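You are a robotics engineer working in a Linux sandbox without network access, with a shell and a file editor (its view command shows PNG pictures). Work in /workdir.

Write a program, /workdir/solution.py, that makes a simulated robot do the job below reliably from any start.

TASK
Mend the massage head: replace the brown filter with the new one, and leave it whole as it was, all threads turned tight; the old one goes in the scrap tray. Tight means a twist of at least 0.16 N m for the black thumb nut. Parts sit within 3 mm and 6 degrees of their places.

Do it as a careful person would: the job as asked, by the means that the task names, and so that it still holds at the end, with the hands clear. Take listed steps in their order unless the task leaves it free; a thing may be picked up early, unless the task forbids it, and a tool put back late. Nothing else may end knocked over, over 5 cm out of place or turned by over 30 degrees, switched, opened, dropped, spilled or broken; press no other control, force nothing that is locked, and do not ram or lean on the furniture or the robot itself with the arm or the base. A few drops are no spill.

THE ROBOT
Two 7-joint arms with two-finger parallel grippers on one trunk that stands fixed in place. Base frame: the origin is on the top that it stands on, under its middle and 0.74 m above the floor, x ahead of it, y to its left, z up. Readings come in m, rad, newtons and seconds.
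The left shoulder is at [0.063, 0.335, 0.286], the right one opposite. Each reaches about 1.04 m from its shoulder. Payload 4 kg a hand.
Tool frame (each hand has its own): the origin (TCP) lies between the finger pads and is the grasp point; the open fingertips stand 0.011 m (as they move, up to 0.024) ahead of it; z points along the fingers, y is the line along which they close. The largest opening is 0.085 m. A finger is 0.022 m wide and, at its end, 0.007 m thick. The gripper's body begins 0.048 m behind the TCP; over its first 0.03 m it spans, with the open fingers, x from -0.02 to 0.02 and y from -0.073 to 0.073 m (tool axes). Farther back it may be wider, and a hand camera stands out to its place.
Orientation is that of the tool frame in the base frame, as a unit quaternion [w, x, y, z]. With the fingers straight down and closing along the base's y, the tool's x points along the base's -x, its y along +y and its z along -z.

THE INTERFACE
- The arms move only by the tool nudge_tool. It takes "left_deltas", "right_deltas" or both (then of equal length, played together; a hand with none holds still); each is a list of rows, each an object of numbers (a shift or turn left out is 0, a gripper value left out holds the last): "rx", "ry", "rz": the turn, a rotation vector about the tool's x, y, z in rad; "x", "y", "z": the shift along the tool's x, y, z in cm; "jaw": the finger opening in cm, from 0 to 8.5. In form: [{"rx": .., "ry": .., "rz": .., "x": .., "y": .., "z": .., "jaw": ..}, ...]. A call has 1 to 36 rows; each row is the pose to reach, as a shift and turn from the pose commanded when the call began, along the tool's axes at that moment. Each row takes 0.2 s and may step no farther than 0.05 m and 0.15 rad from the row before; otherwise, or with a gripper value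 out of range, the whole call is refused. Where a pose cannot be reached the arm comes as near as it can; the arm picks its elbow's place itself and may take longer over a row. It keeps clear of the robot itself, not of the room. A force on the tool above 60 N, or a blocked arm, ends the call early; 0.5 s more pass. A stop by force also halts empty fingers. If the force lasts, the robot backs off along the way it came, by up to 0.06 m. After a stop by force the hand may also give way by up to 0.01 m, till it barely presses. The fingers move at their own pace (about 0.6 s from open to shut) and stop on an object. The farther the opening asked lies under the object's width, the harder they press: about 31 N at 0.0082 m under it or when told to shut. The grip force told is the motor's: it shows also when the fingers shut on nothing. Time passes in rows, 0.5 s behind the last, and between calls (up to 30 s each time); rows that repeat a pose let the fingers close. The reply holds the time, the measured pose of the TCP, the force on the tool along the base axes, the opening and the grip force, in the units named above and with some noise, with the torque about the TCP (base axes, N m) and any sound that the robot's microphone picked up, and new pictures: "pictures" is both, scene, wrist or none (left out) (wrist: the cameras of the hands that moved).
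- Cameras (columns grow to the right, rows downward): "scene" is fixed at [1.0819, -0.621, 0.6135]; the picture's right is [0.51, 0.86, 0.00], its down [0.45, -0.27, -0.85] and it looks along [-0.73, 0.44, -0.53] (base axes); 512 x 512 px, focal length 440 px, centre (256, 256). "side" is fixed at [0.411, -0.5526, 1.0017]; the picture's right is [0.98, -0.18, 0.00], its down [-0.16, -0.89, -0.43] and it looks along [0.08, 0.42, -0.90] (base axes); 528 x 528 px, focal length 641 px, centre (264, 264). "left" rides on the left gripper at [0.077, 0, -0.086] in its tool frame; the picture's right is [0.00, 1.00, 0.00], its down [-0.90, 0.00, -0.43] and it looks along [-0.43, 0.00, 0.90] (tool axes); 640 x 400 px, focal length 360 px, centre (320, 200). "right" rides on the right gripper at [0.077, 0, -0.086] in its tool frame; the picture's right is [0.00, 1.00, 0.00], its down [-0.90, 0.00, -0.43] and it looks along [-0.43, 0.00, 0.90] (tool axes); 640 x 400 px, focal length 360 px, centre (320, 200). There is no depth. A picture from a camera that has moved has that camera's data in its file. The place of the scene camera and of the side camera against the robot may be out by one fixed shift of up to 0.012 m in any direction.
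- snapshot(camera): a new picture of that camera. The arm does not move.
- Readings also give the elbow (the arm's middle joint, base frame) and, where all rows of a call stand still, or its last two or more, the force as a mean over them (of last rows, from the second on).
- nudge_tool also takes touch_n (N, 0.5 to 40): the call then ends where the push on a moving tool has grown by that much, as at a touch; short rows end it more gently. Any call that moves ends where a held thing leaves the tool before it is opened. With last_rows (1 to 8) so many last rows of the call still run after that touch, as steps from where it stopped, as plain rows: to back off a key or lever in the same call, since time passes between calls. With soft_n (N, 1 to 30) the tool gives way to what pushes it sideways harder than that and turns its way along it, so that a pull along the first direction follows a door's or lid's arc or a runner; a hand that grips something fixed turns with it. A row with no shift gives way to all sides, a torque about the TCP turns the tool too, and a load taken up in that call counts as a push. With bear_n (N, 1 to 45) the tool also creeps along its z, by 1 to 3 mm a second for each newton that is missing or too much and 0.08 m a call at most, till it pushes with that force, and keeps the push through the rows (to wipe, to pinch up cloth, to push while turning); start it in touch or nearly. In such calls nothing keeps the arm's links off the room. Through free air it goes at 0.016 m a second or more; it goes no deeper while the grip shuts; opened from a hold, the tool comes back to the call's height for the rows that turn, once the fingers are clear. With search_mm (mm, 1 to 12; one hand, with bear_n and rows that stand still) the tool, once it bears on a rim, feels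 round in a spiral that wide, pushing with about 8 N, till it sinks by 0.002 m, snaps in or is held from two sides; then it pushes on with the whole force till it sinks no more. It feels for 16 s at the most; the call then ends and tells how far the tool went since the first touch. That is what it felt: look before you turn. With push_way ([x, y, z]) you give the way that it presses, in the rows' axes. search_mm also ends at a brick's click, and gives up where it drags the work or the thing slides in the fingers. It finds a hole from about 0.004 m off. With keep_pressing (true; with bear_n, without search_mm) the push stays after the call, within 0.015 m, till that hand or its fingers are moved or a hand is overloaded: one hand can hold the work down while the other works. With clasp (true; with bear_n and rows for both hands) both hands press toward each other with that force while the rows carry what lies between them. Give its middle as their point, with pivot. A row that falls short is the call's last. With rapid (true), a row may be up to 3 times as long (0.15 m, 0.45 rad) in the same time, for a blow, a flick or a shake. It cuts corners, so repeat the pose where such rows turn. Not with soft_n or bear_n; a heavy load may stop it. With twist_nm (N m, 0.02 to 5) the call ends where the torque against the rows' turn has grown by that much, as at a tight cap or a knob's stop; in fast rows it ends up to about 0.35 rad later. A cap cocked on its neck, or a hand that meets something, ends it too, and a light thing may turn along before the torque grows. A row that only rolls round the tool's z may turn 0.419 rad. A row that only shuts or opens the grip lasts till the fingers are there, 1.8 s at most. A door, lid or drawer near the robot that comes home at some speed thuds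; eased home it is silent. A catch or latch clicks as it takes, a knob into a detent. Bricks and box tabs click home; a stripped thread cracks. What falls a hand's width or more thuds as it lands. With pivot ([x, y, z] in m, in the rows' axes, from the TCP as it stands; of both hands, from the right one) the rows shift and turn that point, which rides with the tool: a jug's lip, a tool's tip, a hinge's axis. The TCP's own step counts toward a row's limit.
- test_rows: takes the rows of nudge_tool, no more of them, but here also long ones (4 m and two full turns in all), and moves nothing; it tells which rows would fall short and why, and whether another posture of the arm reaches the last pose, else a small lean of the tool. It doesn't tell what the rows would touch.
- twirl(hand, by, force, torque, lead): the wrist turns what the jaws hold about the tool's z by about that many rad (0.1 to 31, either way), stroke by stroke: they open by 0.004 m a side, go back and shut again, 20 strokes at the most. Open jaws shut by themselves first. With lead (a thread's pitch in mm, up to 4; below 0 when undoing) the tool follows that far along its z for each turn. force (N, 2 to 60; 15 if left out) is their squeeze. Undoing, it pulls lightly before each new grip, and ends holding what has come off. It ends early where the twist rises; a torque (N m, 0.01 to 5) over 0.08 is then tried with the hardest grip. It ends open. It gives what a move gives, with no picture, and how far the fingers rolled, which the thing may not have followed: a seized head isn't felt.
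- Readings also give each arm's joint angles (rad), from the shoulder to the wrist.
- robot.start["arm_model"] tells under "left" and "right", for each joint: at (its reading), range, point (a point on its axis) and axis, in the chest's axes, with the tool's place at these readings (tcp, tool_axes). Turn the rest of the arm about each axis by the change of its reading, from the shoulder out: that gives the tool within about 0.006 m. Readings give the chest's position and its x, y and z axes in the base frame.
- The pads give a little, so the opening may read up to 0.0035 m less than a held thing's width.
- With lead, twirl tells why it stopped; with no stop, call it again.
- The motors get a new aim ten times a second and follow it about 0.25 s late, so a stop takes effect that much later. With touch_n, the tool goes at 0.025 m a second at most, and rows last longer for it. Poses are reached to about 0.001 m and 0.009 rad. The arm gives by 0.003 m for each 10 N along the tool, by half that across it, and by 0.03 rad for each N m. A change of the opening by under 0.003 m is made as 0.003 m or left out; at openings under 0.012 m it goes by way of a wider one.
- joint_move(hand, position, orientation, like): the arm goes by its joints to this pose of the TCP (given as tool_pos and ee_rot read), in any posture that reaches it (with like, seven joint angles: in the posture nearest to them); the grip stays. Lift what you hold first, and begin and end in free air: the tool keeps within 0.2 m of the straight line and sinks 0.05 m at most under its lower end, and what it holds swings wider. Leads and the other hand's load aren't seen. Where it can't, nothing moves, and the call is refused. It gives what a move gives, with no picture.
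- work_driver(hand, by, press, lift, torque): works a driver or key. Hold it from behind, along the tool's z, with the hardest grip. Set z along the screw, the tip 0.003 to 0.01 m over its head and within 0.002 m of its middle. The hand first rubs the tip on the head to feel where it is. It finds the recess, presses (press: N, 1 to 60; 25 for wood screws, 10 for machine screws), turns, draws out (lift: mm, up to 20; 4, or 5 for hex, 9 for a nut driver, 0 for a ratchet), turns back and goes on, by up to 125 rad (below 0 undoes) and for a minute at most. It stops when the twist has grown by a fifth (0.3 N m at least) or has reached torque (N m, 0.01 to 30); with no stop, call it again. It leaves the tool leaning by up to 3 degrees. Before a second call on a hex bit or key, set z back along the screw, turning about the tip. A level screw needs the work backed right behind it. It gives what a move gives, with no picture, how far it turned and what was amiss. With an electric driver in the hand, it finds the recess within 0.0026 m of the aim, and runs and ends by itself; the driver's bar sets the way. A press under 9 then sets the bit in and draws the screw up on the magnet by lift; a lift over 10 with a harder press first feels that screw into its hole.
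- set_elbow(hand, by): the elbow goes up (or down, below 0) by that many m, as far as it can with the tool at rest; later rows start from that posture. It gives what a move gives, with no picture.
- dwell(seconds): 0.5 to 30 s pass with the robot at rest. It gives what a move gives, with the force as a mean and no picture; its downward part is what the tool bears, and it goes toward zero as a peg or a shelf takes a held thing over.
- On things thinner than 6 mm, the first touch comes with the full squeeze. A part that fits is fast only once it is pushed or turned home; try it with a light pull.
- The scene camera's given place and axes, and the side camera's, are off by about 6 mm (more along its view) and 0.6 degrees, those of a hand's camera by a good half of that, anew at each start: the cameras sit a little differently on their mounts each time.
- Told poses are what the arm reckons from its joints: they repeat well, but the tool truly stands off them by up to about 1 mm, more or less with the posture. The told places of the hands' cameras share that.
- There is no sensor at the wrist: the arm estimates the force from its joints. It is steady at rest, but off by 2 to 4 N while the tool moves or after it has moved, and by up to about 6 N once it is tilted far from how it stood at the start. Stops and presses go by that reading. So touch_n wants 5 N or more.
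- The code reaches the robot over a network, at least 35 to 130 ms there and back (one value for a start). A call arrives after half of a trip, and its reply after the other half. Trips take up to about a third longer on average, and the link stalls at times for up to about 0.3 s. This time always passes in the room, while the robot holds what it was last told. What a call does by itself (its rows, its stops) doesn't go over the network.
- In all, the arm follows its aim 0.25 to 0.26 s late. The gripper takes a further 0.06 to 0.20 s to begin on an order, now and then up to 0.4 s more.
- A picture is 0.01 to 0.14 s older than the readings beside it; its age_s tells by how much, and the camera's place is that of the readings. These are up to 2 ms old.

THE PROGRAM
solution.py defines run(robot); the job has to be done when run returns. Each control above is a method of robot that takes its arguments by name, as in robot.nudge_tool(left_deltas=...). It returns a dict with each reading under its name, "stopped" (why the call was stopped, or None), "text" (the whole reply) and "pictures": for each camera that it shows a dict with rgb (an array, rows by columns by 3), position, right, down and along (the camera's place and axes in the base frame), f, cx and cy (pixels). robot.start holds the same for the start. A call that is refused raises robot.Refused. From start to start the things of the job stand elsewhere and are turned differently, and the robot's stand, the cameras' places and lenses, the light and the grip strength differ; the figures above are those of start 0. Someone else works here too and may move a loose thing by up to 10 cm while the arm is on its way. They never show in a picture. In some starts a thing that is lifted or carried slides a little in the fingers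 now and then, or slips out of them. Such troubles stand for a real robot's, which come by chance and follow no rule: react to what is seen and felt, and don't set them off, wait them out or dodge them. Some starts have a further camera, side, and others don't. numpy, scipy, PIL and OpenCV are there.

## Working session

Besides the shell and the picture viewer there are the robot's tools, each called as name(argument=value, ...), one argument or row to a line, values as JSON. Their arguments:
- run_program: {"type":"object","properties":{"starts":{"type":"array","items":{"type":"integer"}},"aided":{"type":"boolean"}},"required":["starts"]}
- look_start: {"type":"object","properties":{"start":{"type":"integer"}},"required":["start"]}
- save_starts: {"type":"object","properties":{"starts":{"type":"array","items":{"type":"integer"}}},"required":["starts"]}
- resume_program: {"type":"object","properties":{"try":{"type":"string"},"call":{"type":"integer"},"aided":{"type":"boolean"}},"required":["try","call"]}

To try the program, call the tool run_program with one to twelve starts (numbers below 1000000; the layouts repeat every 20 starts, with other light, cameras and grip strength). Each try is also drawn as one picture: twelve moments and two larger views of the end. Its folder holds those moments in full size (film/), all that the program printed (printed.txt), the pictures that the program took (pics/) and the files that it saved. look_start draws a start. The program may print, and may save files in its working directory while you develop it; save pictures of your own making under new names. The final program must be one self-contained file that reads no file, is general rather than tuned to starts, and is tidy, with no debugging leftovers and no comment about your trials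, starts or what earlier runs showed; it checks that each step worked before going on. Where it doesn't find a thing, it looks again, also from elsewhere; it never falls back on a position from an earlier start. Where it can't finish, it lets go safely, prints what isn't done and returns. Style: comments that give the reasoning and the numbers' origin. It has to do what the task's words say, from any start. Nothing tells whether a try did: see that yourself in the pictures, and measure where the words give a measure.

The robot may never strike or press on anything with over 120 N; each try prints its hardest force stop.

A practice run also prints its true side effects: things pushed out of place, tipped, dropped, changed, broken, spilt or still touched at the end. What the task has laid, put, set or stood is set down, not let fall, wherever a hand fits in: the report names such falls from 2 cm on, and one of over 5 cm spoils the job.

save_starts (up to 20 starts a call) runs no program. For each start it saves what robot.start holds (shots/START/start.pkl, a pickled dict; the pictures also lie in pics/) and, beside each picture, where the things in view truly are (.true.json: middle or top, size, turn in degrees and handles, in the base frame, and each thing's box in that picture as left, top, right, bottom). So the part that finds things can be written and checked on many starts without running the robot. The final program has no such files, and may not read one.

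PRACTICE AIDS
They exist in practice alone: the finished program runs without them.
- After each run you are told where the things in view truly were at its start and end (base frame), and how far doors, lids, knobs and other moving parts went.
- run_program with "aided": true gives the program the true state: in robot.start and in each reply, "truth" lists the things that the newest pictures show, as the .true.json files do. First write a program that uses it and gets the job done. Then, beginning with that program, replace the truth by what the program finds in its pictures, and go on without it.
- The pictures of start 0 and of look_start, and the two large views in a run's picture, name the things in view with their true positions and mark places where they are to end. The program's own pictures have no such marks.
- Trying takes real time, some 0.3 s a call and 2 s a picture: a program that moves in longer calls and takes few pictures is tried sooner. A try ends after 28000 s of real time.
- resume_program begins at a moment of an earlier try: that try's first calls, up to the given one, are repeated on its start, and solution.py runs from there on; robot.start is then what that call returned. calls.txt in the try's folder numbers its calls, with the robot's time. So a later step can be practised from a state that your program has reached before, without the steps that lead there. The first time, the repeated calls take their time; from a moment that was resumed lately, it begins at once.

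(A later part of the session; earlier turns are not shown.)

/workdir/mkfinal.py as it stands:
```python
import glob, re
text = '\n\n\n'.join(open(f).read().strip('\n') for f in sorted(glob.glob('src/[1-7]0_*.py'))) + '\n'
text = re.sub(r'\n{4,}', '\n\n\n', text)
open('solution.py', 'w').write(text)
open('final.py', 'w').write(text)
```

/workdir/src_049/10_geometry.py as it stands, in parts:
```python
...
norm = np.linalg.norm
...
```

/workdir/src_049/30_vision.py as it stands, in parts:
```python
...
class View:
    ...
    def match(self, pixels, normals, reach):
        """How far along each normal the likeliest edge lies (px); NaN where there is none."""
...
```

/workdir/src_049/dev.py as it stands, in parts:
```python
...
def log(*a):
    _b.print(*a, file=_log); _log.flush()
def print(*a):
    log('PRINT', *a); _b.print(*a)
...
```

```bash
cd /workdir && cp final_049.py solution.py && for d in runs/050_*; do echo "== $d"; grep "^SEARCH\|^PRINT" $d/log.txt | sed -E 's/ +/ /g; s/SEARCH //' | cut -c1-130; done
```

```text
== runs/050_start7314
scrap tray | held brown filter | off 0 | OLD | views 14 | [1.3 1.4 0. 0.2 0. ]
scrap tray | held brown filter | off 0 | NEW | views 3 | [ 1.1 0.3 1.6 -0.1 1.4]
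scrap tray | held brown filter | off 0.06 | OLD | views 9 | [ 1.8 2. 0. -0. 0. ]
scrap tray | held brown filter | off 0.06 | NEW | views 14 | [2.2 1.8 0. 0.1 0. ]
PRINT Setback: the fingers missed the new filter.
massage head | held new filter | off 0 | OLD | views 3 | [-0.4 -0.1 0. 0. 0. ]
massage head | held new filter | off 0 | NEW | views 3 | [-0.1 -0.2 0. -0. 0. ]
massage head | held new filter | off 0.07 | OLD | views 7 | [-0.2 -0.2 0. 0. 0. ]
massage head | held new filter | off 0.07 | NEW | views 7 | [-0.1 0.1 0. 0.1 0. ]
massage head | held roller | off 0 | OLD | views 3 | [ 0. -0. 0. 0.1 0. ]
massage head | held roller | off 0 | NEW | views 3 | [0.3 0. 0. 0. 0. ]
massage head | held roller | off 0.08 | OLD | views 7 | [ 0.2 -0.1 0. 0. 0. ]
massage head | held roller | off 0.08 | NEW | views 8 | [ 0.2 -0.2 0. 0.1 0. ]
massage head | held frame | off 0 | OLD | views 5 | [-0.1 0.1 0. -0. 0. ]
massage head | held frame | off 0 | NEW | views 1 | FAILED stopped in row 9 (left hand): the held thing left the tool; the command
PRINT Setback: dropped in test.
PRINT Stopped: the frame cannot be found. Not done: put back the frame, screw nut 1 on tight.
== runs/050_start8202
scrap tray | held brown filter | off 0 | OLD | views 15 | FAILED cap
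scrap tray | held brown filter | off 0 | NEW | views 3 | [-1.3 0.1 0.3 0.1 3.4]
scrap tray | held brown filter | off 0.09 | OLD | views 5 | [-1.5 -1. -0.2 0.2 2.6]
scrap tray | held brown filter | off 0.09 | NEW | views 5 | [-1.5 -0.4 0. 0.2 0. ]
massage head | held new filter | off 0 | OLD | views 3 | [0.2 0.7 0. 0.1 0. ]
massage head | held new filter | off 0 | NEW | views 3 | [0.3 0.5 0. 0. 0. ]
massage head | held new filter | off 0.05 | OLD | views 3 | [0.4 0.5 0. 0.1 0. ]
massage head | held new filter | off 0.05 | NEW | views 3 | [0.3 0.6 0. 0. 0. ]
massage head | held roller | off 0 | OLD | views 3 | [-0.1 -0.4 0. -0. 0. ]
massage head | held roller | off 0 | NEW | views 3 | [-0. -0.3 0. -0. 0. ]
massage head | held roller | off 0.08 | OLD | views 3 | [-0. -0.2 0. -0. 0. ]
massage head | held roller | off 0.08 | NEW | views 3 | [-0.1 -0.3 0. -0. 0. ]
massage head | held frame | off 0 | OLD | views 9 | [ 0.1 0.1 0. -0. 0. ]
massage head | held frame | off 0 | NEW | views 5 | [0.2 0.3 0. 0.1 0. ]
massage head | held frame | off 0.04 | OLD | views 9 | [0. 0.1 0. 0. 0. ]
massage head | held frame | off 0.04 | NEW | views 5 | [-0. 0.2 0. 0. 0. ]
massage head | held thumb nut | off 0 | OLD | views 3 | [-0. 0.1 0. -0.1 0. ]
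massage head | held thumb nut | off 0 | NEW | views 3 | [-0. 0.1 0. -0.1 0. ]
massage head | held thumb nut | off 0.07 | OLD | views 7 | [-0.3 -0.1 0. -0.1 0. ]
massage head | held thumb nut | off 0.07 | NEW | views 3 | [-0. 0.1 0. -0. 0. ]
PRINT Done: the new filter is in, both nuts are tight and the old filter is in the tray.
== runs/050_start8305
scrap tray | held brown filter | off 0 | OLD | views 14 | [4.5 1.7 0. 0.2 0. ]
scrap tray | held brown filter | off 0 | NEW | views 4 | [4. 1.6 0. 0.2 0. ]
scrap tray | held brown filter | off 0.05 | OLD | views 9 | [4.4 1.5 0. 0.3 0. ]
scrap tray | held brown filter | off 0.05 | NEW | views 4 | [3.9 2.2 0. 0.1 0. ]
PRINT Setback: the fingers missed the new filter.
massage head | held new filter | off 0 | OLD | views 3 | [-0.1 0.1 0. -0. 0. ]
massage head | held new filter | off 0 | NEW | views 3 | [0.1 0.1 0. 0. 0. ]
massage head | held new filter | off 0.04 | OLD | views 7 | [-0.2 0.1 0. -0. 0. ]
massage head | held new filter | off 0.04 | NEW | views 3 | [0.4 0.2 0. 0. 0. ]
massage head | held roller | off 0 | OLD | views 3 | [ 0.6 -0.1 0. -0. 0. ]
massage head | held roller | off 0 | NEW | views 3 | [ 0.5 0.1 0. -0. 0. ]
massage head | held roller | off 0.03 | OLD | views 3 | [ 0.6 -0.1 0. -0. 0. ]
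massage head | held roller | off 0.03 | NEW | views 3 | [ 0.3 -0. 0. 0.1 0. ]
massage head | held frame | off 0 | OLD | views 5 | [-0. -0.2 0. -0.1 0. ]
massage head | held frame | off 0 | NEW | views 5 | [ 0.1 -0.2 0. -0. 0. ]
massage head | held frame | off 0.07 | OLD | views 9 | [-0.2 -0.3 0. -0.1 0. ]
massage head | held frame | off 0.07 | NEW | views 5 | [-0.3 -0.3 0. -0.1 0. ]
massage head | held thumb nut | off 0 | OLD | views 3 | [ 0. -0.4 0. 0.1 0. ]
massage head | held thumb nut | off 0 | NEW | views 3 | [-0.1 -0.6 0. 0.1 0. ]
massage head | held thumb nut | off 0.05 | OLD | views 3 | [-0.2 -0.3 0. 0.1 0. ]
massage head | held thumb nut | off 0.05 | NEW | views 3 | [-0.3 -0.5 0. 0.1 0. ]
PRINT Done: the new filter is in, both nuts are tight and the old filter is in the tray.
== runs/050_start8407
scrap tray | held brown filter | off 0 | OLD | views 12 | [ 1.7 -0.1 -0.1 -0. 2.9]
scrap tray | held brown filter | off 0 | NEW | views 3 | [ 1.6 1.2 0.8 -0. 2.8]
scrap tray | held brown filter | off 0.07 | OLD | views 9 | [1.4 0.8 0. 0.2 0. ]
scrap tray | held brown filter | off 0.07 | NEW | views 3 | [1.1 1.1 0. 0.1 0. ]
massage head | held new filter | off 0 | OLD | views 3 | [-0.2 -0.3 0. 0. 0. ]
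massage head | held new filter | off 0 | NEW | views 3 | [ 0.3 -0. 0. 0. 0. ]
massage head | held new filter | off 0.09 | OLD | views 3 | [-0.2 0. 0. 0.1 0. ]
massage head | held new filter | off 0.09 | NEW | views 3 | [ 0.2 -0.1 0. 0. 0. ]
PRINT Setback: stopped in row 4 (left hand): the held thing left the tool; the commanded pose is now the measured one.
massage head | held roller | off 0 | OLD | views 5 | [0.1 0. 0. 0.1 0. ]
massage head | held roller | off 0 | NEW | views 4 | [ 0.1 -0.1 0. 0. 0. ]
massage head | held roller | off 0.05 | OLD | views 7 | [-0. 0.2 0. 0. 0. ]
massage head | held roller | off 0.05 | NEW | views 3 | [0.2 0. 0. 0. 0. ]
massage head | held frame | off 0 | OLD | views 5 | [-0.2 -0.3 0. 0. 0. ]
massage head | held frame | off 0 | NEW | views 5 | FAILED stopped in row 17 (left hand): the held thing left the tool; the comman
PRINT Setback: dropped in test.
massage head | held thumb nut | off 0 | OLD | views 3 | [-0.1 0.1 0. -0.1 0. ]
massage head | held thumb nut | off 0 | NEW | views 3 | [ 0.2 0.2 0. -0.1 0. ]
massage head | held thumb nut | off 0.05 | OLD | views 7 | [-0.1 0.2 0. -0.1 0. ]
massage head | held thumb nut | off 0.05 | NEW | views 3 | [0.1 0.4 0. 0. 0. ]
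PRINT Setback: the thumb nut does not go in.
PRINT Done: the new filter is in, both nuts are tight and the old filter is in the tray.
== runs/050_start8510
scrap tray | held brown filter | off 0 | OLD | views 9 | [ -0.1 0.3 0. 178.8 0. ]
scrap tray | held brown filter | off 0 | NEW | views 3 | [-0. 0.4 0. -0.9 0. ]
scrap tray | held brown filter | off 0.07 | OLD | views 3 | [-0.1 0.4 0. -1.4 0. ]
scrap tray | held brown filter | off 0.07 | NEW | views 5 | [-0. 0.2 0. -1. 0. ]
massage head | held new filter | off 0 | OLD | views 3 | [ 0.3 0.3 0. -0. 0. ]
massage head | held new filter | off 0 | NEW | views 3 | [0. 0.4 0. 0. 0. ]
massage head | held new filter | off 0.06 | OLD | views 7 | [0.1 0.3 0. 0. 0. ]
massage head | held new filter | off 0.06 | NEW | views 3 | [0.1 0.4 0. 0. 0. ]
PRINT Setback: the roller does not come free.
massage head | held roller | off 0 | OLD | views 4 | [-0.2 0. 0. 0.1 0. ]
massage head | held roller | off 0 | NEW | views 3 | [0. 0. 0. 0.1 0. ]
massage head | held roller | off 0.05 | OLD | views 11 | [-0.4 -0.1 0. -0. 0. ]
massage head | held roller | off 0.05 | NEW | views 3 | [-0.1 -0.1 0. 0. 0. ]
massage head | held frame | off 0 | OLD | views 5 | [-0.1 0. 0. -0. 0. ]
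massage head | held frame | off 0 | NEW | views 5 | [-0.2 0.1 0. -0. 0. ]
massage head | held frame | off 0.05 | OLD | views 9 | [0.1 0. 0. 0. 0. ]
massage head | held frame | off 0.05 | NEW | views 9 | [-0. 0.1 0. -0. 0. ]
massage head | held thumb nut | off 0 | OLD | views 5 | [ 0.2 0.1 0. -0.2 0. ]
massage head | held thumb nut | off 0 | NEW | views 3 | [ 0.4 0.3 0. -0.1 0. ]
massage head | held thumb nut | off 0.06 | OLD | views 3 | [ 0.1 0.4 0. -0.1 0. ]
massage head | held thumb nut | off 0.06 | NEW | views 5 | [ 0.2 0.3 0. -0.1 0. ]
PRINT Done: the new filter is in, both nuts are tight and the old filter is in the tray.
== runs/050_start8613
scrap tray | held brown filter | off 0 | OLD | views 15 | FAILED cap
scrap tray | held brown filter | off 0 | NEW | views 3 | [0.6 1.4 0. 0.2 0. ]
scrap tray | held brown filter | off 0.08 | OLD | views 14 | [0.1 1. 0. 0.7 0. ]
scrap tray | held brown filter | off 0.08 | NEW | views 5 | [ 0.5 1. 0. -0.3 0. ]
massage head | held new filter | off 0 | OLD | views 3 | [-0. 0.2 0. 0.1 0. ]
massage head | held new filter | off 0 | NEW | views 3 | [-0.1 0.1 0. 0. 0. ]
massage head | held new filter | off 0.06 | OLD | views 9 | [-0. 0.1 0. 0.1 0. ]
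massage head | held new filter | off 0.06 | NEW | views 3 | [-0. 0.2 0. 0.1 0. ]
massage head | held roller | off 0 | OLD | views 5 | [-0.1 0.1 0. -0.1 0. ]
massage head | held roller | off 0 | NEW | views 3 | [-0.2 -0.1 0. 0. 0. ]
massage head | held roller | off 0.06 | OLD | views 7 | [-0.2 0. 0. -0. 0. ]
massage head | held roller | off 0.06 | NEW | views 3 | [-0.3 0. 0. 0. 0. ]
massage head | held frame | off 0 | OLD | views 9 | [-0.4 0.1 0. -0. 0. ]
massage head | held frame | off 0 | NEW | views 5 | [-0.3 0.1 0. -0.1 0. ]
massage head | held frame | off 0.06 | OLD | views 5 | [-0.4 -0. 0. -0. 0. ]
massage head | held frame | off 0.06 | NEW | views 9 | [-0.3 -0. 0. -0.1 0. ]
massage head | held thumb nut | off 0 | OLD | views 5 | [-0.4 -0.8 0. 0.2 0. ]
massage head | held thumb nut | off 0 | NEW | views 5 | [-0.3 -0.6 0. 0.2 0. ]
massage head | held thumb nut | off 0.04 | OLD | views 5 | [-0.3 -0.7 0. 0.2 0. ]
massage head | held thumb nut | off 0.04 | NEW | views 5 | [-0.2 -0.7 0. 0.1 0. ]
PRINT Done: the new filter is in, both nuts are tight and the old filter is in the tray.
```

```bash
cd /workdir && for s in 7314 8407; do echo "== $s"; grep -v "^      T \|snap" runs/050_start$s/log.txt | grep -B22 -A3 "held frame.*FAILED" | grep -v "FIT\|^>>\|^<<" | sed -E 's/ J \[[^]]*\]//; s/ +/ /g' | cut -c1-190; done; echo; echo "slip events in all logged runs"; grep -h "held thing left" runs/*/log.txt | grep -v "PRINT\|SEARCH" | wc -l
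python3 - <<'E'
import re,glob,numpy as np
# where the hand goes during the forced searches: distance from the first pose and height
R={'OLD':[], 'NEW':[]}
for f in sorted(glob.glob('/workdir/runs/050_*/log.txt')):
    P=[];home=None;last=None
    for l in open(f):
        m=re.match(r'\d+ [\d.]+ (nudge|joint).* p \[([^\]]*)\]',l)
        if m: last=np.array(eval(m[2])); P.append(last)
        if l.startswith('<< slid'): home=last; P=[]
        if l.startswith('SEARCH'):
            k='OLD' if '| OLD' in l else 'NEW'
            if P: R[k]+= [(np.linalg.norm((p-home)[:2]),p[2]) for p in P]
            P=[]
for k,v in R.items():
    v=np.array(v); print(k,len(v),'dist',np.percentile(v[:,0],[50,90,100]).round(3),'z',np.percentile(v[:,1],[50,90,100]).round(3))
E
```

```text
== 7314
450 894.2 nudge 7 p [0.2792, -0.1054, 0.1353] F [1.1, 1.7, 1.6] Mz 0.15 w 0.008 36.3
452 897.7 nudge 14 p [0.2819, -0.1024, 0.1352] F [1.4, 1.5, 0.0] Mz 0.04 w 0.008 36.7
454 904.8 nudge 25 p [0.2768, -0.1026, 0.1349] F [0.6, 2.4, 0.5] Mz -0.13 w 0.008 36.8
456 909.4 nudge 8 p [0.2242, -0.1644, 0.1346] F [0.9, 2.5, 0.8] Mz 0.09 w 0.008 36.4
SEARCH massage head | held frame | off 0 | OLD | views 5 | [-0.1 0.1 0. -0. 0. ]
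458 914.6 nudge 9 p [0.2869, -0.0799, 0.2225] F [0.2, -0.5, 0.9] Mz 0.23 w 0.0 26.5 stopped in row 9 (left hand): the held thing left the tool; the commanded pose is now the measured one
SEARCH massage head | held frame | off 0 | NEW | views 1 | FAILED stopped in row 9 (left hand): the held thing left the tool; the commanded pose is now the measured one
PRINT Setback: dropped in test.
459 915.7 nudge 1 p [0.2868, -0.0799, 0.2222] F [0.5, -0.7, 1.0] Mz 0.25 w 0.012 0.1 heard: thud
== 8407
SEARCH massage head | held frame | off 0 | OLD | views 5 | [-0.2 -0.3 0. 0. 0. ]
369 804.1 nudge 9 p [0.2976, -0.1374, 0.2223] F [1.2, 1.4, 0.2] Mz 0.05 w 0.0081 43.6
371 808.6 nudge 7 p [0.3047, -0.1187, 0.1349] F [1.2, 1.6, 1.5] Mz 0.22 w 0.0081 43.4
373 812.2 nudge 14 p [0.3003, -0.1204, 0.1353] F [1.8, 2.5, 1.0] Mz -0.02 w 0.0081 44.0
375 815.8 nudge 7 p [0.291, -0.2137, 0.1356] F [0.8, 1.0, 0.8] Mz -0.02 w 0.0081 43.8
377 822.2 nudge 17 p [0.2498, -0.1497, 0.1356] F [2.1, 1.1, 1.8] Mz 0.08 w 0.0 32.4 stopped in row 17 (left hand): the held thing left the tool; the commanded pose is now the measured one
SEARCH massage head | held frame | off 0 | NEW | views 5 | FAILED stopped in row 17 (left hand): the held thing left the tool; the commanded pose is now the measured one
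PRINT Setback: dropped in test.
378 823.4 nudge 1 p [0.2499, -0.1497, 0.1357] F [2.1, 1.1, 1.8] Mz 0.1 w 0.0118 0.0

slip events in all logged runs
17
OLD 360 dist [0.043 0.101 0.37 ] z [0.141 0.223 0.322]
NEW 227 dist [0.049 0.103 0.137] z [0.135 0.222 0.323]
```

View /workdir/runs/050_start7314/film.png

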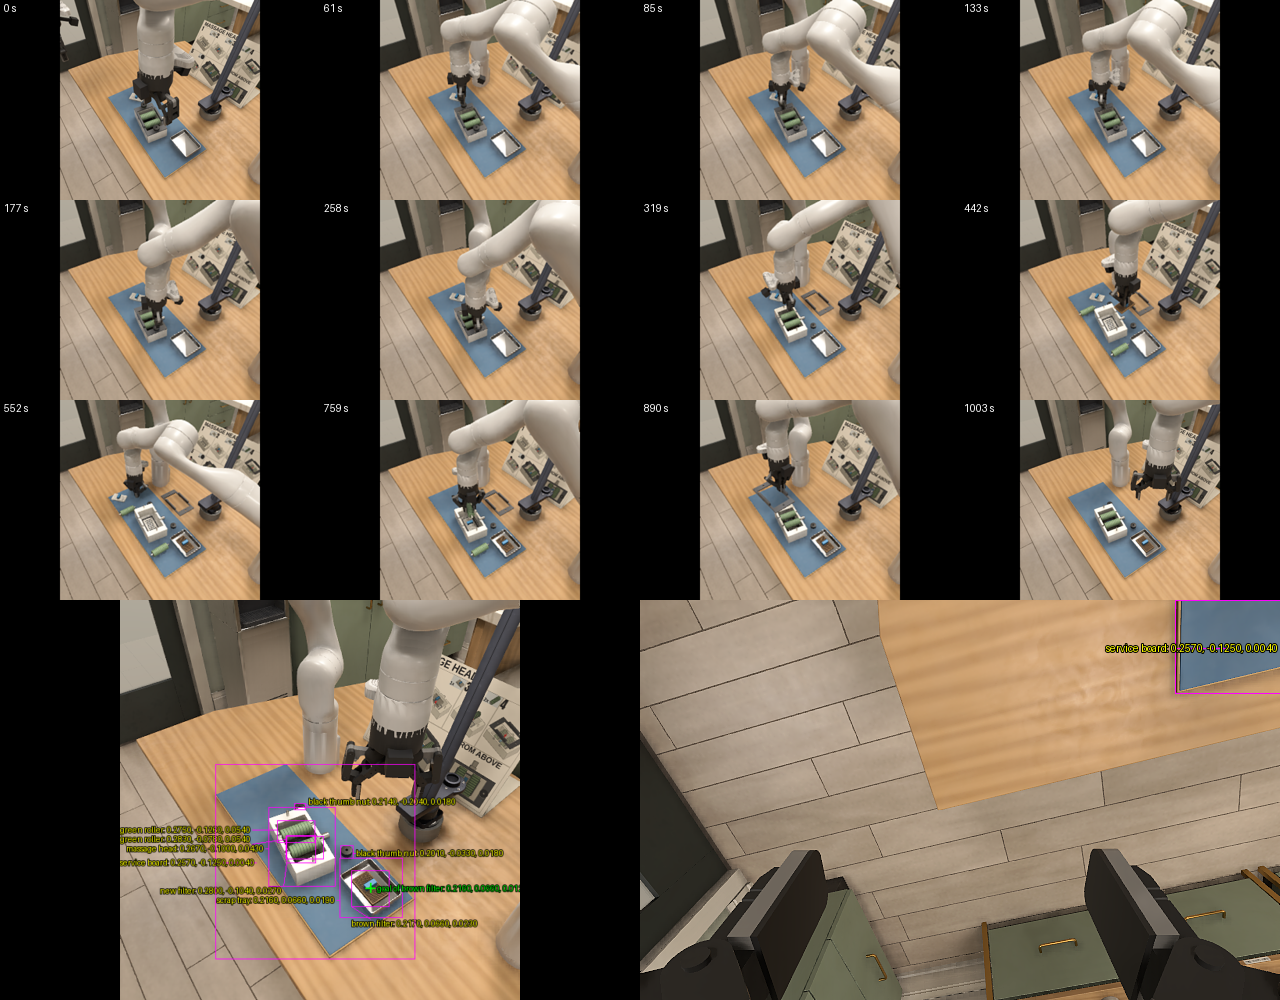

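```bash
cd /workdir && python3 mkfinal.py && diff final_049.py solution.py; awk 'length>100' solution.py | wc -l; python3 -m py_compile solution.py && echo compiled; grep -n "truth\|open(\|pickle\|log(" solution.py; ls runs | grep -c "start9[0-9][0-9][0-9]$"
```

```text
851,852c851,856
<         """The tool pose from which the camera, aslant by 25 degrees, has the target mid-picture."""
<         T = pose(*target[:3, 3], heading) @ pose(0.42 * height, 0, height) @ DOWN @ inv(CAMERA)
---
>         """The tool pose from which the camera, aslant by 25 degrees, has the target mid-picture.
> 
>         A held part hides the picture's lower half; the upper half's middle lies 10 degrees aslant.
>         """
>         aside = (0.18 if self.held else 0.42) * height
>         T = pose(*target[:3, 3], heading) @ pose(aside, 0, height) @ DOWN @ inv(CAMERA)
0
compiled
248:        red, green, blue = np.moveaxis(2 * np.log(self.tone + 0.01), 2, 0)
0
```

run_program(
  starts=[9003,9104,9205,9306,9407,9508,9610,9714,9812,9915,9018,9119],
)

```text
start 9003: the program ran to its end; ended at 819 s after 338 calls; force stops 0; side effects: none; picture: runs/051_start9003/film.png
truly, at the start (base frame, m): massage head middle [0.563, -0.241, 0.043], turned -13.0 degrees; new filter middle [0.319, -0.214, 0.019], turned 79.0 degrees; green roller middle [0.537, -0.249, 0.055], turned -13.0 degrees; green roller middle [0.583, -0.26, 0.055], turned -13.0 degrees; grey sealing frame middle [0.56, -0.254, 0.069], turned -13.0 degrees; black thumb nut middle [0.492, -0.239, 0.075], turned -13.0 degrees; black thumb nut middle [0.628, -0.27, 0.075], turned -13.0 degrees; brown filter middle [0.56, -0.254, 0.027], turned -13.0 degrees; scrap tray top [0.726, -0.184, 0.012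], turned -4.0 degrees; service leaflet middle [0.5, 0.253, 0.133], turned 1.0 degrees; service board middle [0.533, -0.217, 0.004], turned -4.0 degrees
truly, at the end (base frame, m): massage head middle [0.562, -0.24, 0.043], turned -13.0 degrees; new filter middle [0.559, -0.253, 0.027], turned 167.0 degrees; green roller middle [0.536, -0.247, 0.054], turned -13.0 degrees; green roller middle [0.583, -0.257, 0.054], turned -13.0 degrees; grey sealing frame middle [0.559, -0.253, 0.069], turned -12.0 degrees; black thumb nut middle [0.491, -0.237, 0.075], turned 151.0 degrees; black thumb nut middle [0.627, -0.268, 0.075], turned 94.0 degrees; brown filter middle [0.725, -0.184, 0.023], turned 177.0 degrees; scrap tray top [0.726, -0.184, 0.012], turned -4.0 degrees; service board middle [0.534, -0.217, 0.004], turned -4.0 degrees; scrap tray middle [0.726, -0.184, 0.019], turned -4.0 degrees; service leaflet middle [0.5, 0.253, 0.133], turned 1.0 degrees
Done: the new filter is in, both nuts are tight and the old filter is in the tray.

start 9104: the program ran to its end; ended at 879 s after 373 calls; force stops 0; side effects: none; picture: runs/051_start9104/film.png
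truly, at the start (base frame, m): massage head middle [0.261, -0.1, 0.043], turned 83.0 degrees; new filter middle [0.172, -0.337, 0.019], turned 90.0 degrees; green roller middle [0.271, -0.125, 0.055], turned 83.0 degrees; green roller middle [0.277, -0.077, 0.055], turned 83.0 degrees; grey sealing frame middle [0.274, -0.101, 0.069], turned 83.0 degrees; black thumb nut middle [0.265, -0.171, 0.075], turned 83.0 degrees; black thumb nut middle [0.283, -0.032, 0.075], turned 83.0 degrees; brown filter middle [0.274, -0.101, 0.027], turned 83.0 degrees; scrap tray top [0.195, 0.09, 0.012], turned 90.0 degrees; scrap tray middle [0.195, 0.09, 0.019], turned 90.0 degrees; service board middle [0.24, -0.1, 0.004], turned 90.0 degrees
truly, at the end (base frame, m): massage head middle [0.262, -0.1, 0.043], turned 82.0 degrees; new filter middle [0.273, -0.102, 0.027], turned -98.0 degrees; green roller middle [0.271, -0.126, 0.054], turned 82.0 degrees; green roller middle [0.277, -0.078, 0.054], turned 83.0 degrees; grey sealing frame middle [0.275, -0.102, 0.069], turned 83.0 degrees; black thumb nut middle [0.265, -0.171, 0.075], turned 156.0 degrees; black thumb nut middle [0.284, -0.033, 0.075], turned -170.0 degrees; brown filter middle [0.197, 0.089, 0.023], turned 90.0 degrees; scrap tray top [0.196, 0.089, 0.012], turned 90.0 degrees; service board middle [0.24, -0.101, 0.004], turned 90.0 degrees; scrap tray middle [0.196, 0.089, 0.019], turned 90.0 degrees
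Done: the new filter is in, both nuts are tight and the old filter is in the tray.

start 9205: the program ran to its end; ended at 877 s after 358 calls; force stops 0; side effects: none; picture: runs/051_start9205/film.png
truly, at the start (base frame, m): massage head middle [0.271, -0.094, 0.043], turned 85.0 degrees; new filter middle [0.306, -0.278, 0.019], turned 16.0 degrees; green roller middle [0.282, -0.119, 0.055], turned 85.0 degrees; green roller middle [0.285, -0.071, 0.055], turned 85.0 degrees; grey sealing frame middle [0.284, -0.095, 0.069], turned 85.0 degrees; black thumb nut middle [0.278, -0.165, 0.075], turned 85.0 degrees; black thumb nut middle [0.289, -0.026, 0.075], turned 85.0 degrees; brown filter middle [0.284, -0.095, 0.027], turned 85.0 degrees; scrap tray top [0.212, 0.084, 0.012], turned 93.0 degrees; scrap tray middle [0.212, 0.084, 0.019], turned 93.0 degrees; service board middle [0.268, -0.103, 0.004], turned 93.0 degrees
truly, at the end (base frame, m): massage head middle [0.27, -0.093, 0.043], turned 86.0 degrees; new filter middle [0.283, -0.094, 0.027], turned 86.0 degrees; green roller middle [0.281, -0.118, 0.054], turned 86.0 degrees; green roller middle [0.284, -0.07, 0.054], turned 86.0 degrees; grey sealing frame middle [0.283, -0.093, 0.069], turned 86.0 degrees; black thumb nut middle [0.278, -0.164, 0.075], turned -171.0 degrees; black thumb nut middle [0.288, -0.024, 0.075], turned -110.0 degrees; brown filter middle [0.217, 0.084, 0.023], turned 93.0 degrees; scrap tray top [0.212, 0.083, 0.012], turned 93.0 degrees; service board middle [0.269, -0.104, 0.004], turned 93.0 degrees; scrap tray middle [0.212, 0.083, 0.019], turned 93.0 degrees
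Done: the new filter is in, both nuts are tight and the old filter is in the tray.

start 9306: the program ran to its end; ended at 869 s after 395 calls; force stops 0; side effects: none; picture: runs/051_start9306/film.png
truly, at the start (base frame, m): massage head middle [0.387, -0.208, 0.043], turned 11.0 degrees; new filter middle [0.142, -0.124, 0.019], turned 168.0 degrees; green roller middle [0.366, -0.225, 0.055], turned 11.0 degrees; green roller middle [0.413, -0.216, 0.055], turned 11.0 degrees; grey sealing frame middle [0.389, -0.221, 0.069], turned 11.0 degrees; black thumb nut middle [0.321, -0.234, 0.075], turned 11.0 degrees; black thumb nut middle [0.458, -0.207, 0.075], turned 11.0 degrees; brown filter middle [0.389, -0.221, 0.027], turned 11.0 degrees; scrap tray top [0.59, -0.145, 0.012], turned 0.0 degrees; service leaflet middle [0.506, 0.256, 0.133], turned -1.0 degrees; scrap tray middle [0.59, -0.145, 0.019], turned 0.0 degrees; service board middle [0.4, -0.19, 0.004], turned 0.0 degrees
truly, at the end (base frame, m): massage head middle [0.387, -0.208, 0.043], turned 11.0 degrees; new filter middle [0.389, -0.221, 0.027], turned -169.0 degrees; green roller middle [0.366, -0.225, 0.054], turned 11.0 degrees; green roller middle [0.413, -0.216, 0.054], turned 11.0 degrees; grey sealing frame middle [0.389, -0.22, 0.069], turned 11.0 degrees; black thumb nut middle [0.32, -0.234, 0.075], turned 81.0 degrees; black thumb nut middle [0.458, -0.208, 0.075], turned 140.0 degrees; brown filter middle [0.591, -0.144, 0.023], turned -1.0 degrees; scrap tray top [0.59, -0.145, 0.012], turned 0.0 degrees; service board middle [0.4, -0.19, 0.004], turned 0.0 degrees; scrap tray middle [0.59, -0.145, 0.019], turned 0.0 degrees; service leaflet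 middle [0.506, 0.256, 0.133], turned -1.0 degrees
Done: the new filter is in, both nuts are tight and the old filter is in the tray.

start 9407: the program ran to its end; ended at 872 s after 375 calls; force stops 0; side effects: none; picture: runs/051_start9407/film.png
truly, at the start (base frame, m): massage head middle [0.277, -0.158, 0.043], turned 85.0 degrees; new filter middle [0.272, -0.345, 0.019], turned 17.0 degrees; green roller middle [0.288, -0.183, 0.055], turned 85.0 degrees; green roller middle [0.292, -0.136, 0.055], turned 85.0 degrees; grey sealing frame middle [0.29, -0.16, 0.069], turned 85.0 degrees; black thumb nut middle [0.284, -0.229, 0.075], turned 85.0 degrees; black thumb nut middle [0.296, -0.09, 0.075], turned 85.0 degrees; brown filter middle [0.29, -0.16, 0.027], turned 85.0 degrees; scrap tray top [0.224, 0.076, 0.012], turned 87.0 degrees; scrap tray middle [0.224, 0.076, 0.019], turned 87.0 degrees; service board middle [0.259, -0.116, 0.004], turned 87.0 degrees
truly, at the end (base frame, m): massage head middle [0.278, -0.156, 0.043], turned 84.0 degrees; new filter middle [0.291, -0.157, 0.027], turned -96.0 degrees; green roller middle [0.289, -0.181, 0.054], turned 84.0 degrees; green roller middle [0.294, -0.134, 0.054], turned 84.0 degrees; grey sealing frame middle [0.29, -0.157, 0.069], turned 84.0 degrees; black thumb nut middle [0.284, -0.227, 0.075], turned -170.0 degrees; black thumb nut middle [0.297, -0.087, 0.075], turned -107.0 degrees; brown filter middle [0.226, 0.076, 0.023], turned 87.0 degrees; scrap tray top [0.224, 0.076, 0.012], turned 87.0 degrees; service board middle [0.259, -0.116, 0.004], turned 87.0 degrees; scrap tray middle [0.224, 0.076, 0.019], turned 87.0 degrees
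Setback: the thumb nut has not come loose.
Setback: the fingers missed the new filter.
Done: the new filter is in, both nuts are tight and the old filter is in the tray.

start 9508: the program ran to its end; ended at 840 s after 336 calls; force stops 0; side effects: none; picture: runs/051_start9508/film.png
truly, at the start (base frame, m): massage head middle [0.268, -0.091, 0.043], turned 92.0 degrees; new filter middle [0.293, -0.287, 0.019], turned 22.0 degrees; green roller middle [0.282, -0.115, 0.055], turned 92.0 degrees; green roller middle [0.28, -0.067, 0.055], turned 92.0 degrees; grey sealing frame middle [0.281, -0.091, 0.069], turned 92.0 degrees; black thumb nut middle [0.284, -0.161, 0.075], turned 92.0 degrees; black thumb nut middle [0.279, -0.021, 0.075], turned 92.0 degrees; brown filter middle [0.281, -0.091, 0.027], turned 92.0 degrees; scrap tray top [0.225, 0.091, 0.012], turned 87.0 degrees; scrap tray middle [0.225, 0.091, 0.019], turned 87.0 degrees; service board middle [0.261, -0.101, 0.004], turned 87.0 degrees
truly, at the end (base frame, m): massage head middle [0.269, -0.092, 0.043], turned 92.0 degrees; new filter middle [0.282, -0.092, 0.027], turned -88.0 degrees; green roller middle [0.284, -0.116, 0.054], turned 92.0 degrees; green roller middle [0.282, -0.068, 0.054], turned 92.0 degrees; grey sealing frame middle [0.283, -0.092, 0.069], turned 92.0 degrees; black thumb nut middle [0.285, -0.162, 0.075], turned -166.0 degrees; black thumb nut middle [0.28, -0.022, 0.075], turned -139.0 degrees; brown filter middle [0.226, 0.09, 0.023], turned 88.0 degrees; scrap tray top [0.226, 0.09, 0.012], turned 87.0 degrees; service board middle [0.261, -0.102, 0.004], turned 87.0 degrees; scrap tray middle [0.226, 0.09, 0.019], turned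 87.0 degrees
Done: the new filter is in, both nuts are tight and the old filter is in the tray.

start 9610: the program ran to its end; ended at 868 s after 356 calls; force stops 0; side effects: none; picture: runs/051_start9610/film.png
truly, at the start (base frame, m): massage head middle [0.423, -0.219, 0.043], turned 3.0 degrees; new filter middle [0.278, -0.183, 0.019], turned 32.0 degrees; green roller middle [0.4, -0.233, 0.055], turned 3.0 degrees; green roller middle [0.448, -0.23, 0.055], turned 3.0 degrees; grey sealing frame middle [0.424, -0.232, 0.069], turned 3.0 degrees; black thumb nut middle [0.354, -0.235, 0.075], turned 3.0 degrees; black thumb nut middle [0.494, -0.228, 0.075], turned 3.0 degrees; brown filter middle [0.424, -0.232, 0.027], turned 3.0 degrees; scrap tray top [0.593, -0.19, 0.012], turned -2.0 degrees; scrap tray middle [0.593, -0.19, 0.019], turned -2.0 degrees; service leaflet middle [0.44, 0.292, 0.133], turned 0.0 degrees; service board middle [0.401, -0.228, 0.004], turned -2.0 degrees
truly, at the end (base frame, m): massage head middle [0.426, -0.22, 0.043], turned 3.0 degrees; new filter middle [0.427, -0.233, 0.027], turned -177.0 degrees; green roller middle [0.403, -0.235, 0.054], turned 3.0 degrees; green roller middle [0.45, -0.233, 0.054], turned 3.0 degrees; grey sealing frame middle [0.427, -0.234, 0.069], turned 3.0 degrees; black thumb nut middle [0.356, -0.236, 0.075], turned 132.0 degrees; black thumb nut middle [0.496, -0.229, 0.075], turned 134.0 degrees; brown filter middle [0.595, -0.189, 0.023], turned -3.0 degrees; scrap tray top [0.593, -0.19, 0.012], turned -2.0 degrees; service board middle [0.402, -0.228, 0.004], turned -2.0 degrees; scrap tray middle [0.593, -0.19, 0.019], turned -2.0 degrees; service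 leaflet middle [0.44, 0.292, 0.133], turned 0.0 degrees; card terminal middle [0.67, 0.61, 0.16], turned 90.0 degrees
Done: the new filter is in, both nuts are tight and the old filter is in the tray.

start 9714: the program ran to its end; ended at 855 s after 357 calls; force stops 0; side effects: none; picture: runs/051_start9714/film.png
truly, at the start (base frame, m): massage head middle [0.267, -0.1, 0.043], turned 79.0 degrees; new filter middle [0.237, -0.289, 0.019], turned 125.0 degrees; green roller middle [0.275, -0.126, 0.055], turned 79.0 degrees; green roller middle [0.284, -0.079, 0.055], turned 79.0 degrees; grey sealing frame middle [0.28, -0.103, 0.069], turned 79.0 degrees; black thumb nut middle [0.267, -0.171, 0.075], turned 79.0 degrees; black thumb nut middle [0.293, -0.034, 0.075], turned 79.0 degrees; brown filter middle [0.28, -0.103, 0.027], turned 79.0 degrees; scrap tray top [0.216, 0.066, 0.012], turned 89.0 degrees; service board middle [0.257, -0.125, 0.004], turned 89.0 degrees; scrap tray middle [0.216, 0.066, 0.019], turned 89.0 degrees
truly, at the end (base frame, m): massage head middle [0.269, -0.1, 0.043], turned 78.0 degrees; new filter middle [0.282, -0.104, 0.027], turned -102.0 degrees; green roller middle [0.277, -0.126, 0.054], turned 77.0 degrees; green roller middle [0.287, -0.08, 0.054], turned 78.0 degrees; grey sealing frame middle [0.282, -0.102, 0.069], turned 78.0 degrees; black thumb nut middle [0.267, -0.171, 0.075], turned -111.0 degrees; black thumb nut middle [0.297, -0.035, 0.075], turned -113.0 degrees; brown filter middle [0.218, 0.065, 0.023], turned 89.0 degrees; scrap tray top [0.217, 0.066, 0.012], turned 89.0 degrees; service board middle [0.257, -0.125, 0.004], turned 89.0 degrees; scrap tray middle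 [0.217, 0.066, 0.019], turned 89.0 degrees
Setback: the thumb nut has not come loose.
Done: the new filter is in, both nuts are tight and the old filter is in the tray.

start 9812: the program ran to its end; ended at 879 s after 392 calls; force stops 0; side effects: none; picture: runs/051_start9812/film.png
truly, at the start (base frame, m): massage head middle [0.421, -0.24, 0.043], turned -11.0 degrees; new filter middle [0.197, -0.168, 0.019], turned -76.0 degrees; green roller middle [0.395, -0.248, 0.055], turned -11.0 degrees; green roller middle [0.442, -0.257, 0.055], turned -11.0 degrees; grey sealing frame middle [0.419, -0.252, 0.069], turned -11.0 degrees; black thumb nut middle [0.35, -0.239, 0.075], turned -11.0 degrees; black thumb nut middle [0.487, -0.266, 0.075], turned -11.0 degrees; brown filter middle [0.419, -0.252, 0.027], turned -11.0 degrees; scrap tray top [0.632, -0.206, 0.012], turned -3.0 degrees; service board middle [0.44, -0.243, 0.004], turned -3.0 degrees; scrap tray middle [0.632, -0.206, 0.019], turned -3.0 degrees; service leaflet middle [0.495, 0.283, 0.133], turned 5.0 degrees
truly, at the end (base frame, m): massage head middle [0.422, -0.24, 0.043], turned -12.0 degrees; new filter middle [0.419, -0.253, 0.027], turned -12.0 degrees; green roller middle [0.396, -0.248, 0.054], turned -12.0 degrees; green roller middle [0.443, -0.258, 0.054], turned -12.0 degrees; grey sealing frame middle [0.418, -0.253, 0.069], turned -12.0 degrees; black thumb nut middle [0.351, -0.238, 0.075], turned 118.0 degrees; black thumb nut middle [0.488, -0.266, 0.075], turned 120.0 degrees; brown filter middle [0.632, -0.21, 0.023], turned 178.0 degrees; scrap tray top [0.633, -0.206, 0.012], turned -3.0 degrees; service board middle [0.441,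 -0.243, 0.004], turned -3.0 degrees; scrap tray middle [0.633, -0.206, 0.019], turned -3.0 degrees; service leaflet middle [0.495, 0.283, 0.133], turned 5.0 degrees
Done: the new filter is in, both nuts are tight and the old filter is in the tray.

start 9915: the program ran to its end; ended at 870 s after 384 calls; force stops 0; side effects: none; picture: runs/051_start9915/film.png
truly, at the start (base frame, m): massage head middle [0.264, -0.152, 0.043], turned 95.0 degrees; new filter middle [0.252, -0.299, 0.019], turned -25.0 degrees; green roller middle [0.279, -0.175, 0.055], turned 95.0 degrees; green roller middle [0.274, -0.127, 0.055], turned 95.0 degrees; grey sealing frame middle [0.277, -0.151, 0.069], turned 95.0 degrees; black thumb nut middle [0.283, -0.22, 0.075], turned 95.0 degrees; black thumb nut middle [0.27, -0.081, 0.075], turned 95.0 degrees; brown filter middle [0.277, -0.151, 0.027], turned 95.0 degrees; scrap tray top [0.217, 0.043, 0.012], turned 90.0 degrees; scrap tray middle [0.217, 0.043, 0.019], turned 90.0 degrees; service board middle [0.262, -0.147, 0.004], turned 90.0 degrees
truly, at the end (base frame, m): massage head middle [0.265, -0.153, 0.043], turned 95.0 degrees; new filter middle [0.278, -0.152, 0.027], turned 95.0 degrees; green roller middle [0.28, -0.176, 0.054], turned 95.0 degrees; green roller middle [0.276, -0.128, 0.054], turned 95.0 degrees; grey sealing frame middle [0.278, -0.152, 0.069], turned 95.0 degrees; black thumb nut middle [0.284, -0.221, 0.075], turned -101.0 degrees; black thumb nut middle [0.272, -0.082, 0.075], turned -160.0 degrees; brown filter middle [0.22, 0.043, 0.023], turned 90.0 degrees; scrap tray top [0.218, 0.043, 0.012], turned 90.0 degrees; service board middle [0.262, -0.148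, 0.004], turned 90.0 degrees; scrap tray middle [0.218, 0.043, 0.019], turned 90.0 degrees
Done: the new filter is in, both nuts are tight and the old filter is in the tray.

start 9018: the program ran to its end; ended at 890 s after 381 calls; force stops 0; side effects: none; picture: runs/051_start9018/film.png
truly, at the start (base frame, m): massage head middle [0.581, -0.212, 0.043], turned -6.0 degrees; new filter middle [0.337, -0.155, 0.019], turned -24.0 degrees; green roller middle [0.555, -0.223, 0.055], turned -6.0 degrees; green roller middle [0.603, -0.227, 0.055], turned -6.0 degrees; grey sealing frame middle [0.579, -0.225, 0.069], turned -6.0 degrees; black thumb nut middle [0.51, -0.218, 0.075], turned -6.0 degrees; black thumb nut middle [0.649, -0.232, 0.075], turned -6.0 degrees; brown filter middle [0.579, -0.225, 0.027], turned -6.0 degrees; scrap tray top [0.757, -0.163, 0.012], turned -1.0 degrees; service board middle [0.566, -0.204, 0.004], turned -1.0 degrees; service leaflet middle [0.491, 0.285, 0.133], turned 0.0 degrees; scrap tray middle [0.757, -0.163, 0.019], turned -1.0 degrees
truly, at the end (base frame, m): massage head middle [0.579, -0.211, 0.043], turned -7.0 degrees; new filter middle [0.577, -0.223, 0.027], turned 173.0 degrees; green roller middle [0.554, -0.22, 0.054], turned -7.0 degrees; green roller middle [0.601, -0.226, 0.054], turned -7.0 degrees; grey sealing frame middle [0.578, -0.224, 0.069], turned -7.0 degrees; black thumb nut middle [0.508, -0.215, 0.075], turned 157.0 degrees; black thumb nut middle [0.647, -0.232, 0.075], turned -173.0 degrees; brown filter middle [0.759, -0.164, 0.023], turned 179.0 degrees; scrap tray top [0.757, -0.163, 0.012], turned -1.0 degrees; service board middle [0.566, -0.204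, 0.004], turned -1.0 degrees; scrap tray middle [0.757, -0.163, 0.019], turned -1.0 degrees; service leaflet middle [0.491, 0.285, 0.133], turned 0.0 degrees
Done: the new filter is in, both nuts are tight and the old filter is in the tray.

start 9119: the program ran to its end; ended at 839 s after 361 calls; force stops 0; side effects: none; picture: runs/051_start9119/film.png
truly, at the start (base frame, m): massage head middle [0.469, -0.226, 0.043], turned -2.0 degrees; new filter middle [0.31, -0.217, 0.019], turned -93.0 degrees; green roller middle [0.444, -0.238, 0.055], turned -2.0 degrees; green roller middle [0.492, -0.24, 0.055], turned -2.0 degrees; grey sealing frame middle [0.468, -0.239, 0.069], turned -2.0 degrees; black thumb nut middle [0.398, -0.237, 0.075], turned -2.0 degrees; black thumb nut middle [0.538, -0.242, 0.075], turned -2.0 degrees; brown filter middle [0.468, -0.239, 0.027], turned -2.0 degrees; scrap tray top [0.711, -0.199, 0.012], turned -6.0 degrees; service leaflet middle [0.444, 0.271, 0.133], turned 3.0 degrees; service board middle [0.517, -0.222, 0.004], turned -6.0 degrees
truly, at the end (base frame, m): massage head middle [0.47, -0.227, 0.043], turned -2.0 degrees; new filter middle [0.47, -0.239, 0.027], turned -2.0 degrees; green roller middle [0.445, -0.238, 0.054], turned -2.0 degrees; green roller middle [0.493, -0.238, 0.054], turned -2.0 degrees; grey sealing frame middle [0.47, -0.239, 0.069], turned -1.0 degrees; black thumb nut middle [0.399, -0.238, 0.075], turned 128.0 degrees; black thumb nut middle [0.539, -0.242, 0.075], turned 163.0 degrees; brown filter middle [0.713, -0.196, 0.023], turned -6.0 degrees; scrap tray top [0.712, -0.198, 0.012], turned -7.0 degrees; service board middle [0.518, -0.222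, 0.004], turned -7.0 degrees; service leaflet middle [0.444, 0.271, 0.133], turned 3.0 degrees; scrap tray middle [0.712, -0.198, 0.019], turned -7.0 degrees
Done: the new filter is in, both nuts are tight and the old filter is in the tray.
```

```bash
cd /workdir && cmp solution.py runs/051_start9119/solution.py && echo "solution.py = tested build" && python3 - <<'E'
from PIL import Image, ImageDraw
import glob
im=Image.new('RGB',(1600,1200))
for k,d in enumerate(sorted(glob.glob('runs/051_*'))):
    p=Image.open(sorted(glob.glob(d+'/film/*.png'))[-1]).convert('RGB').resize((400,400))
    ImageDraw.Draw(p).text((4,4),d[-4:],fill=(255,0,0))
    im.paste(p,(400*(k%4),400*(k//4)))
im.save('/tmp/ends051.png')
E
```

```text
solution.py = tested build
```

View /tmp/ends051.png

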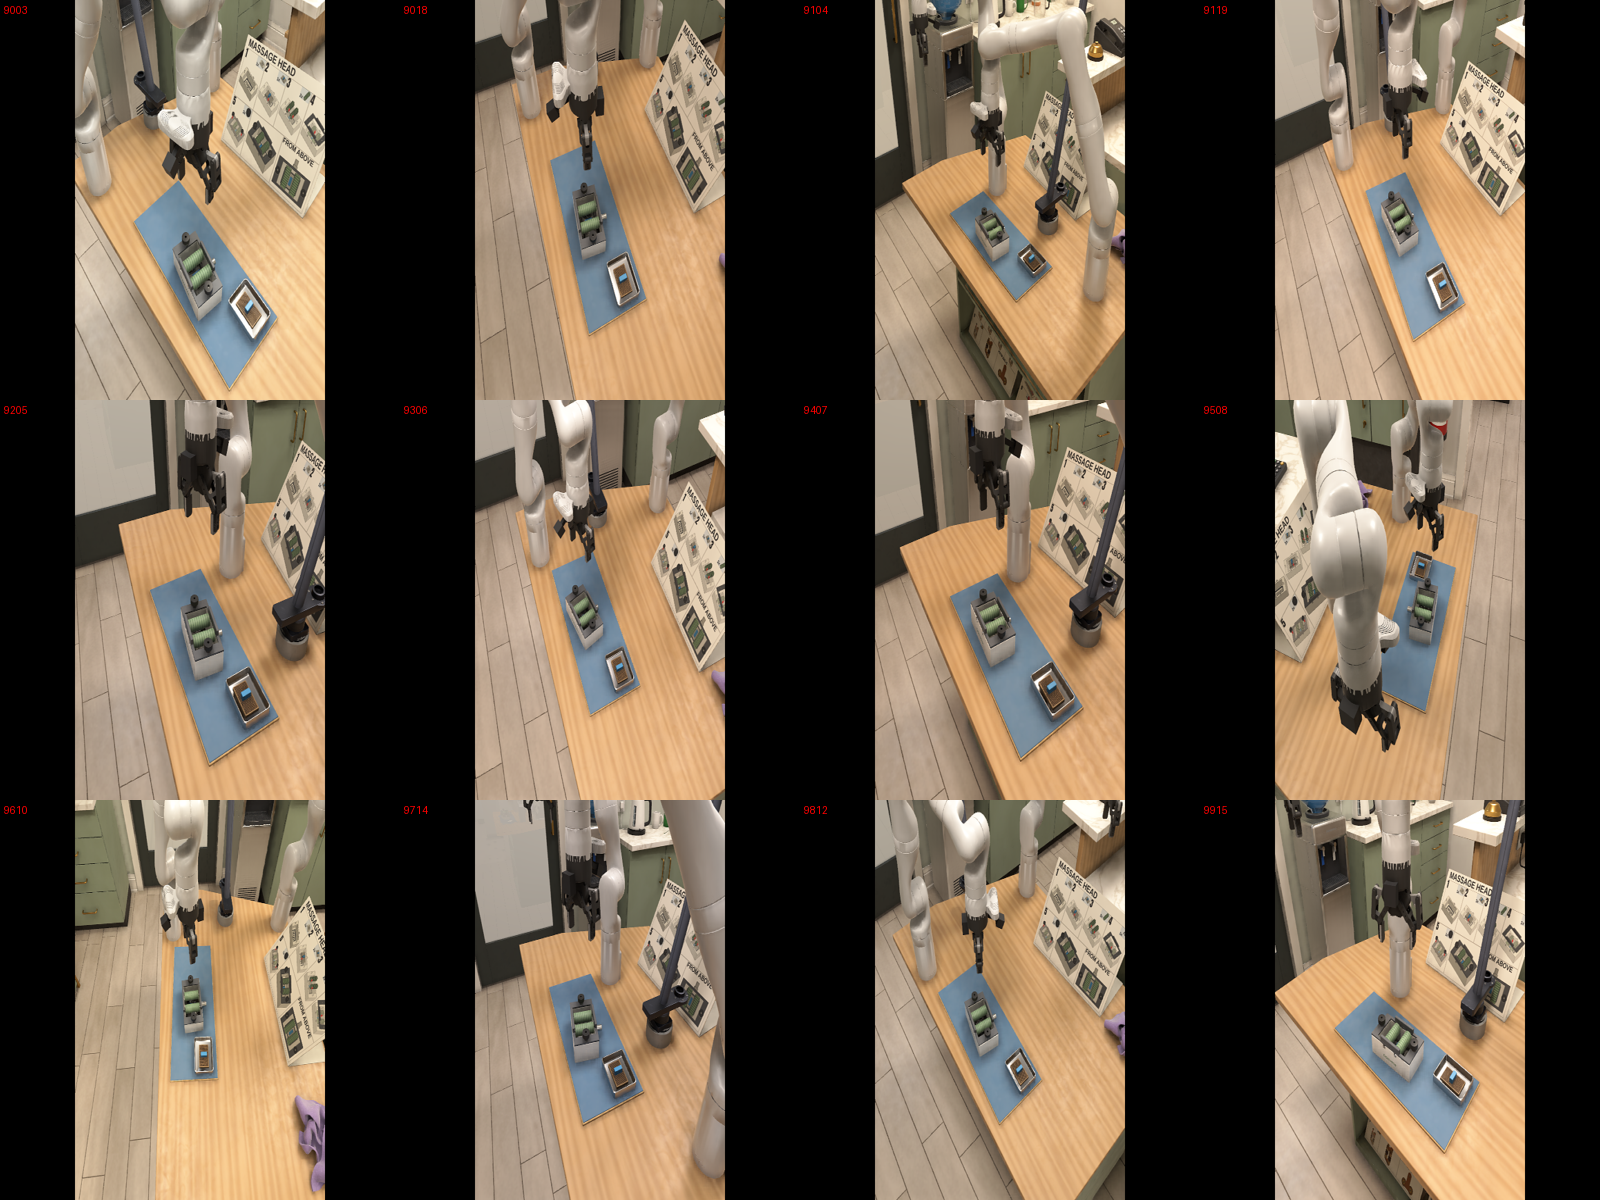

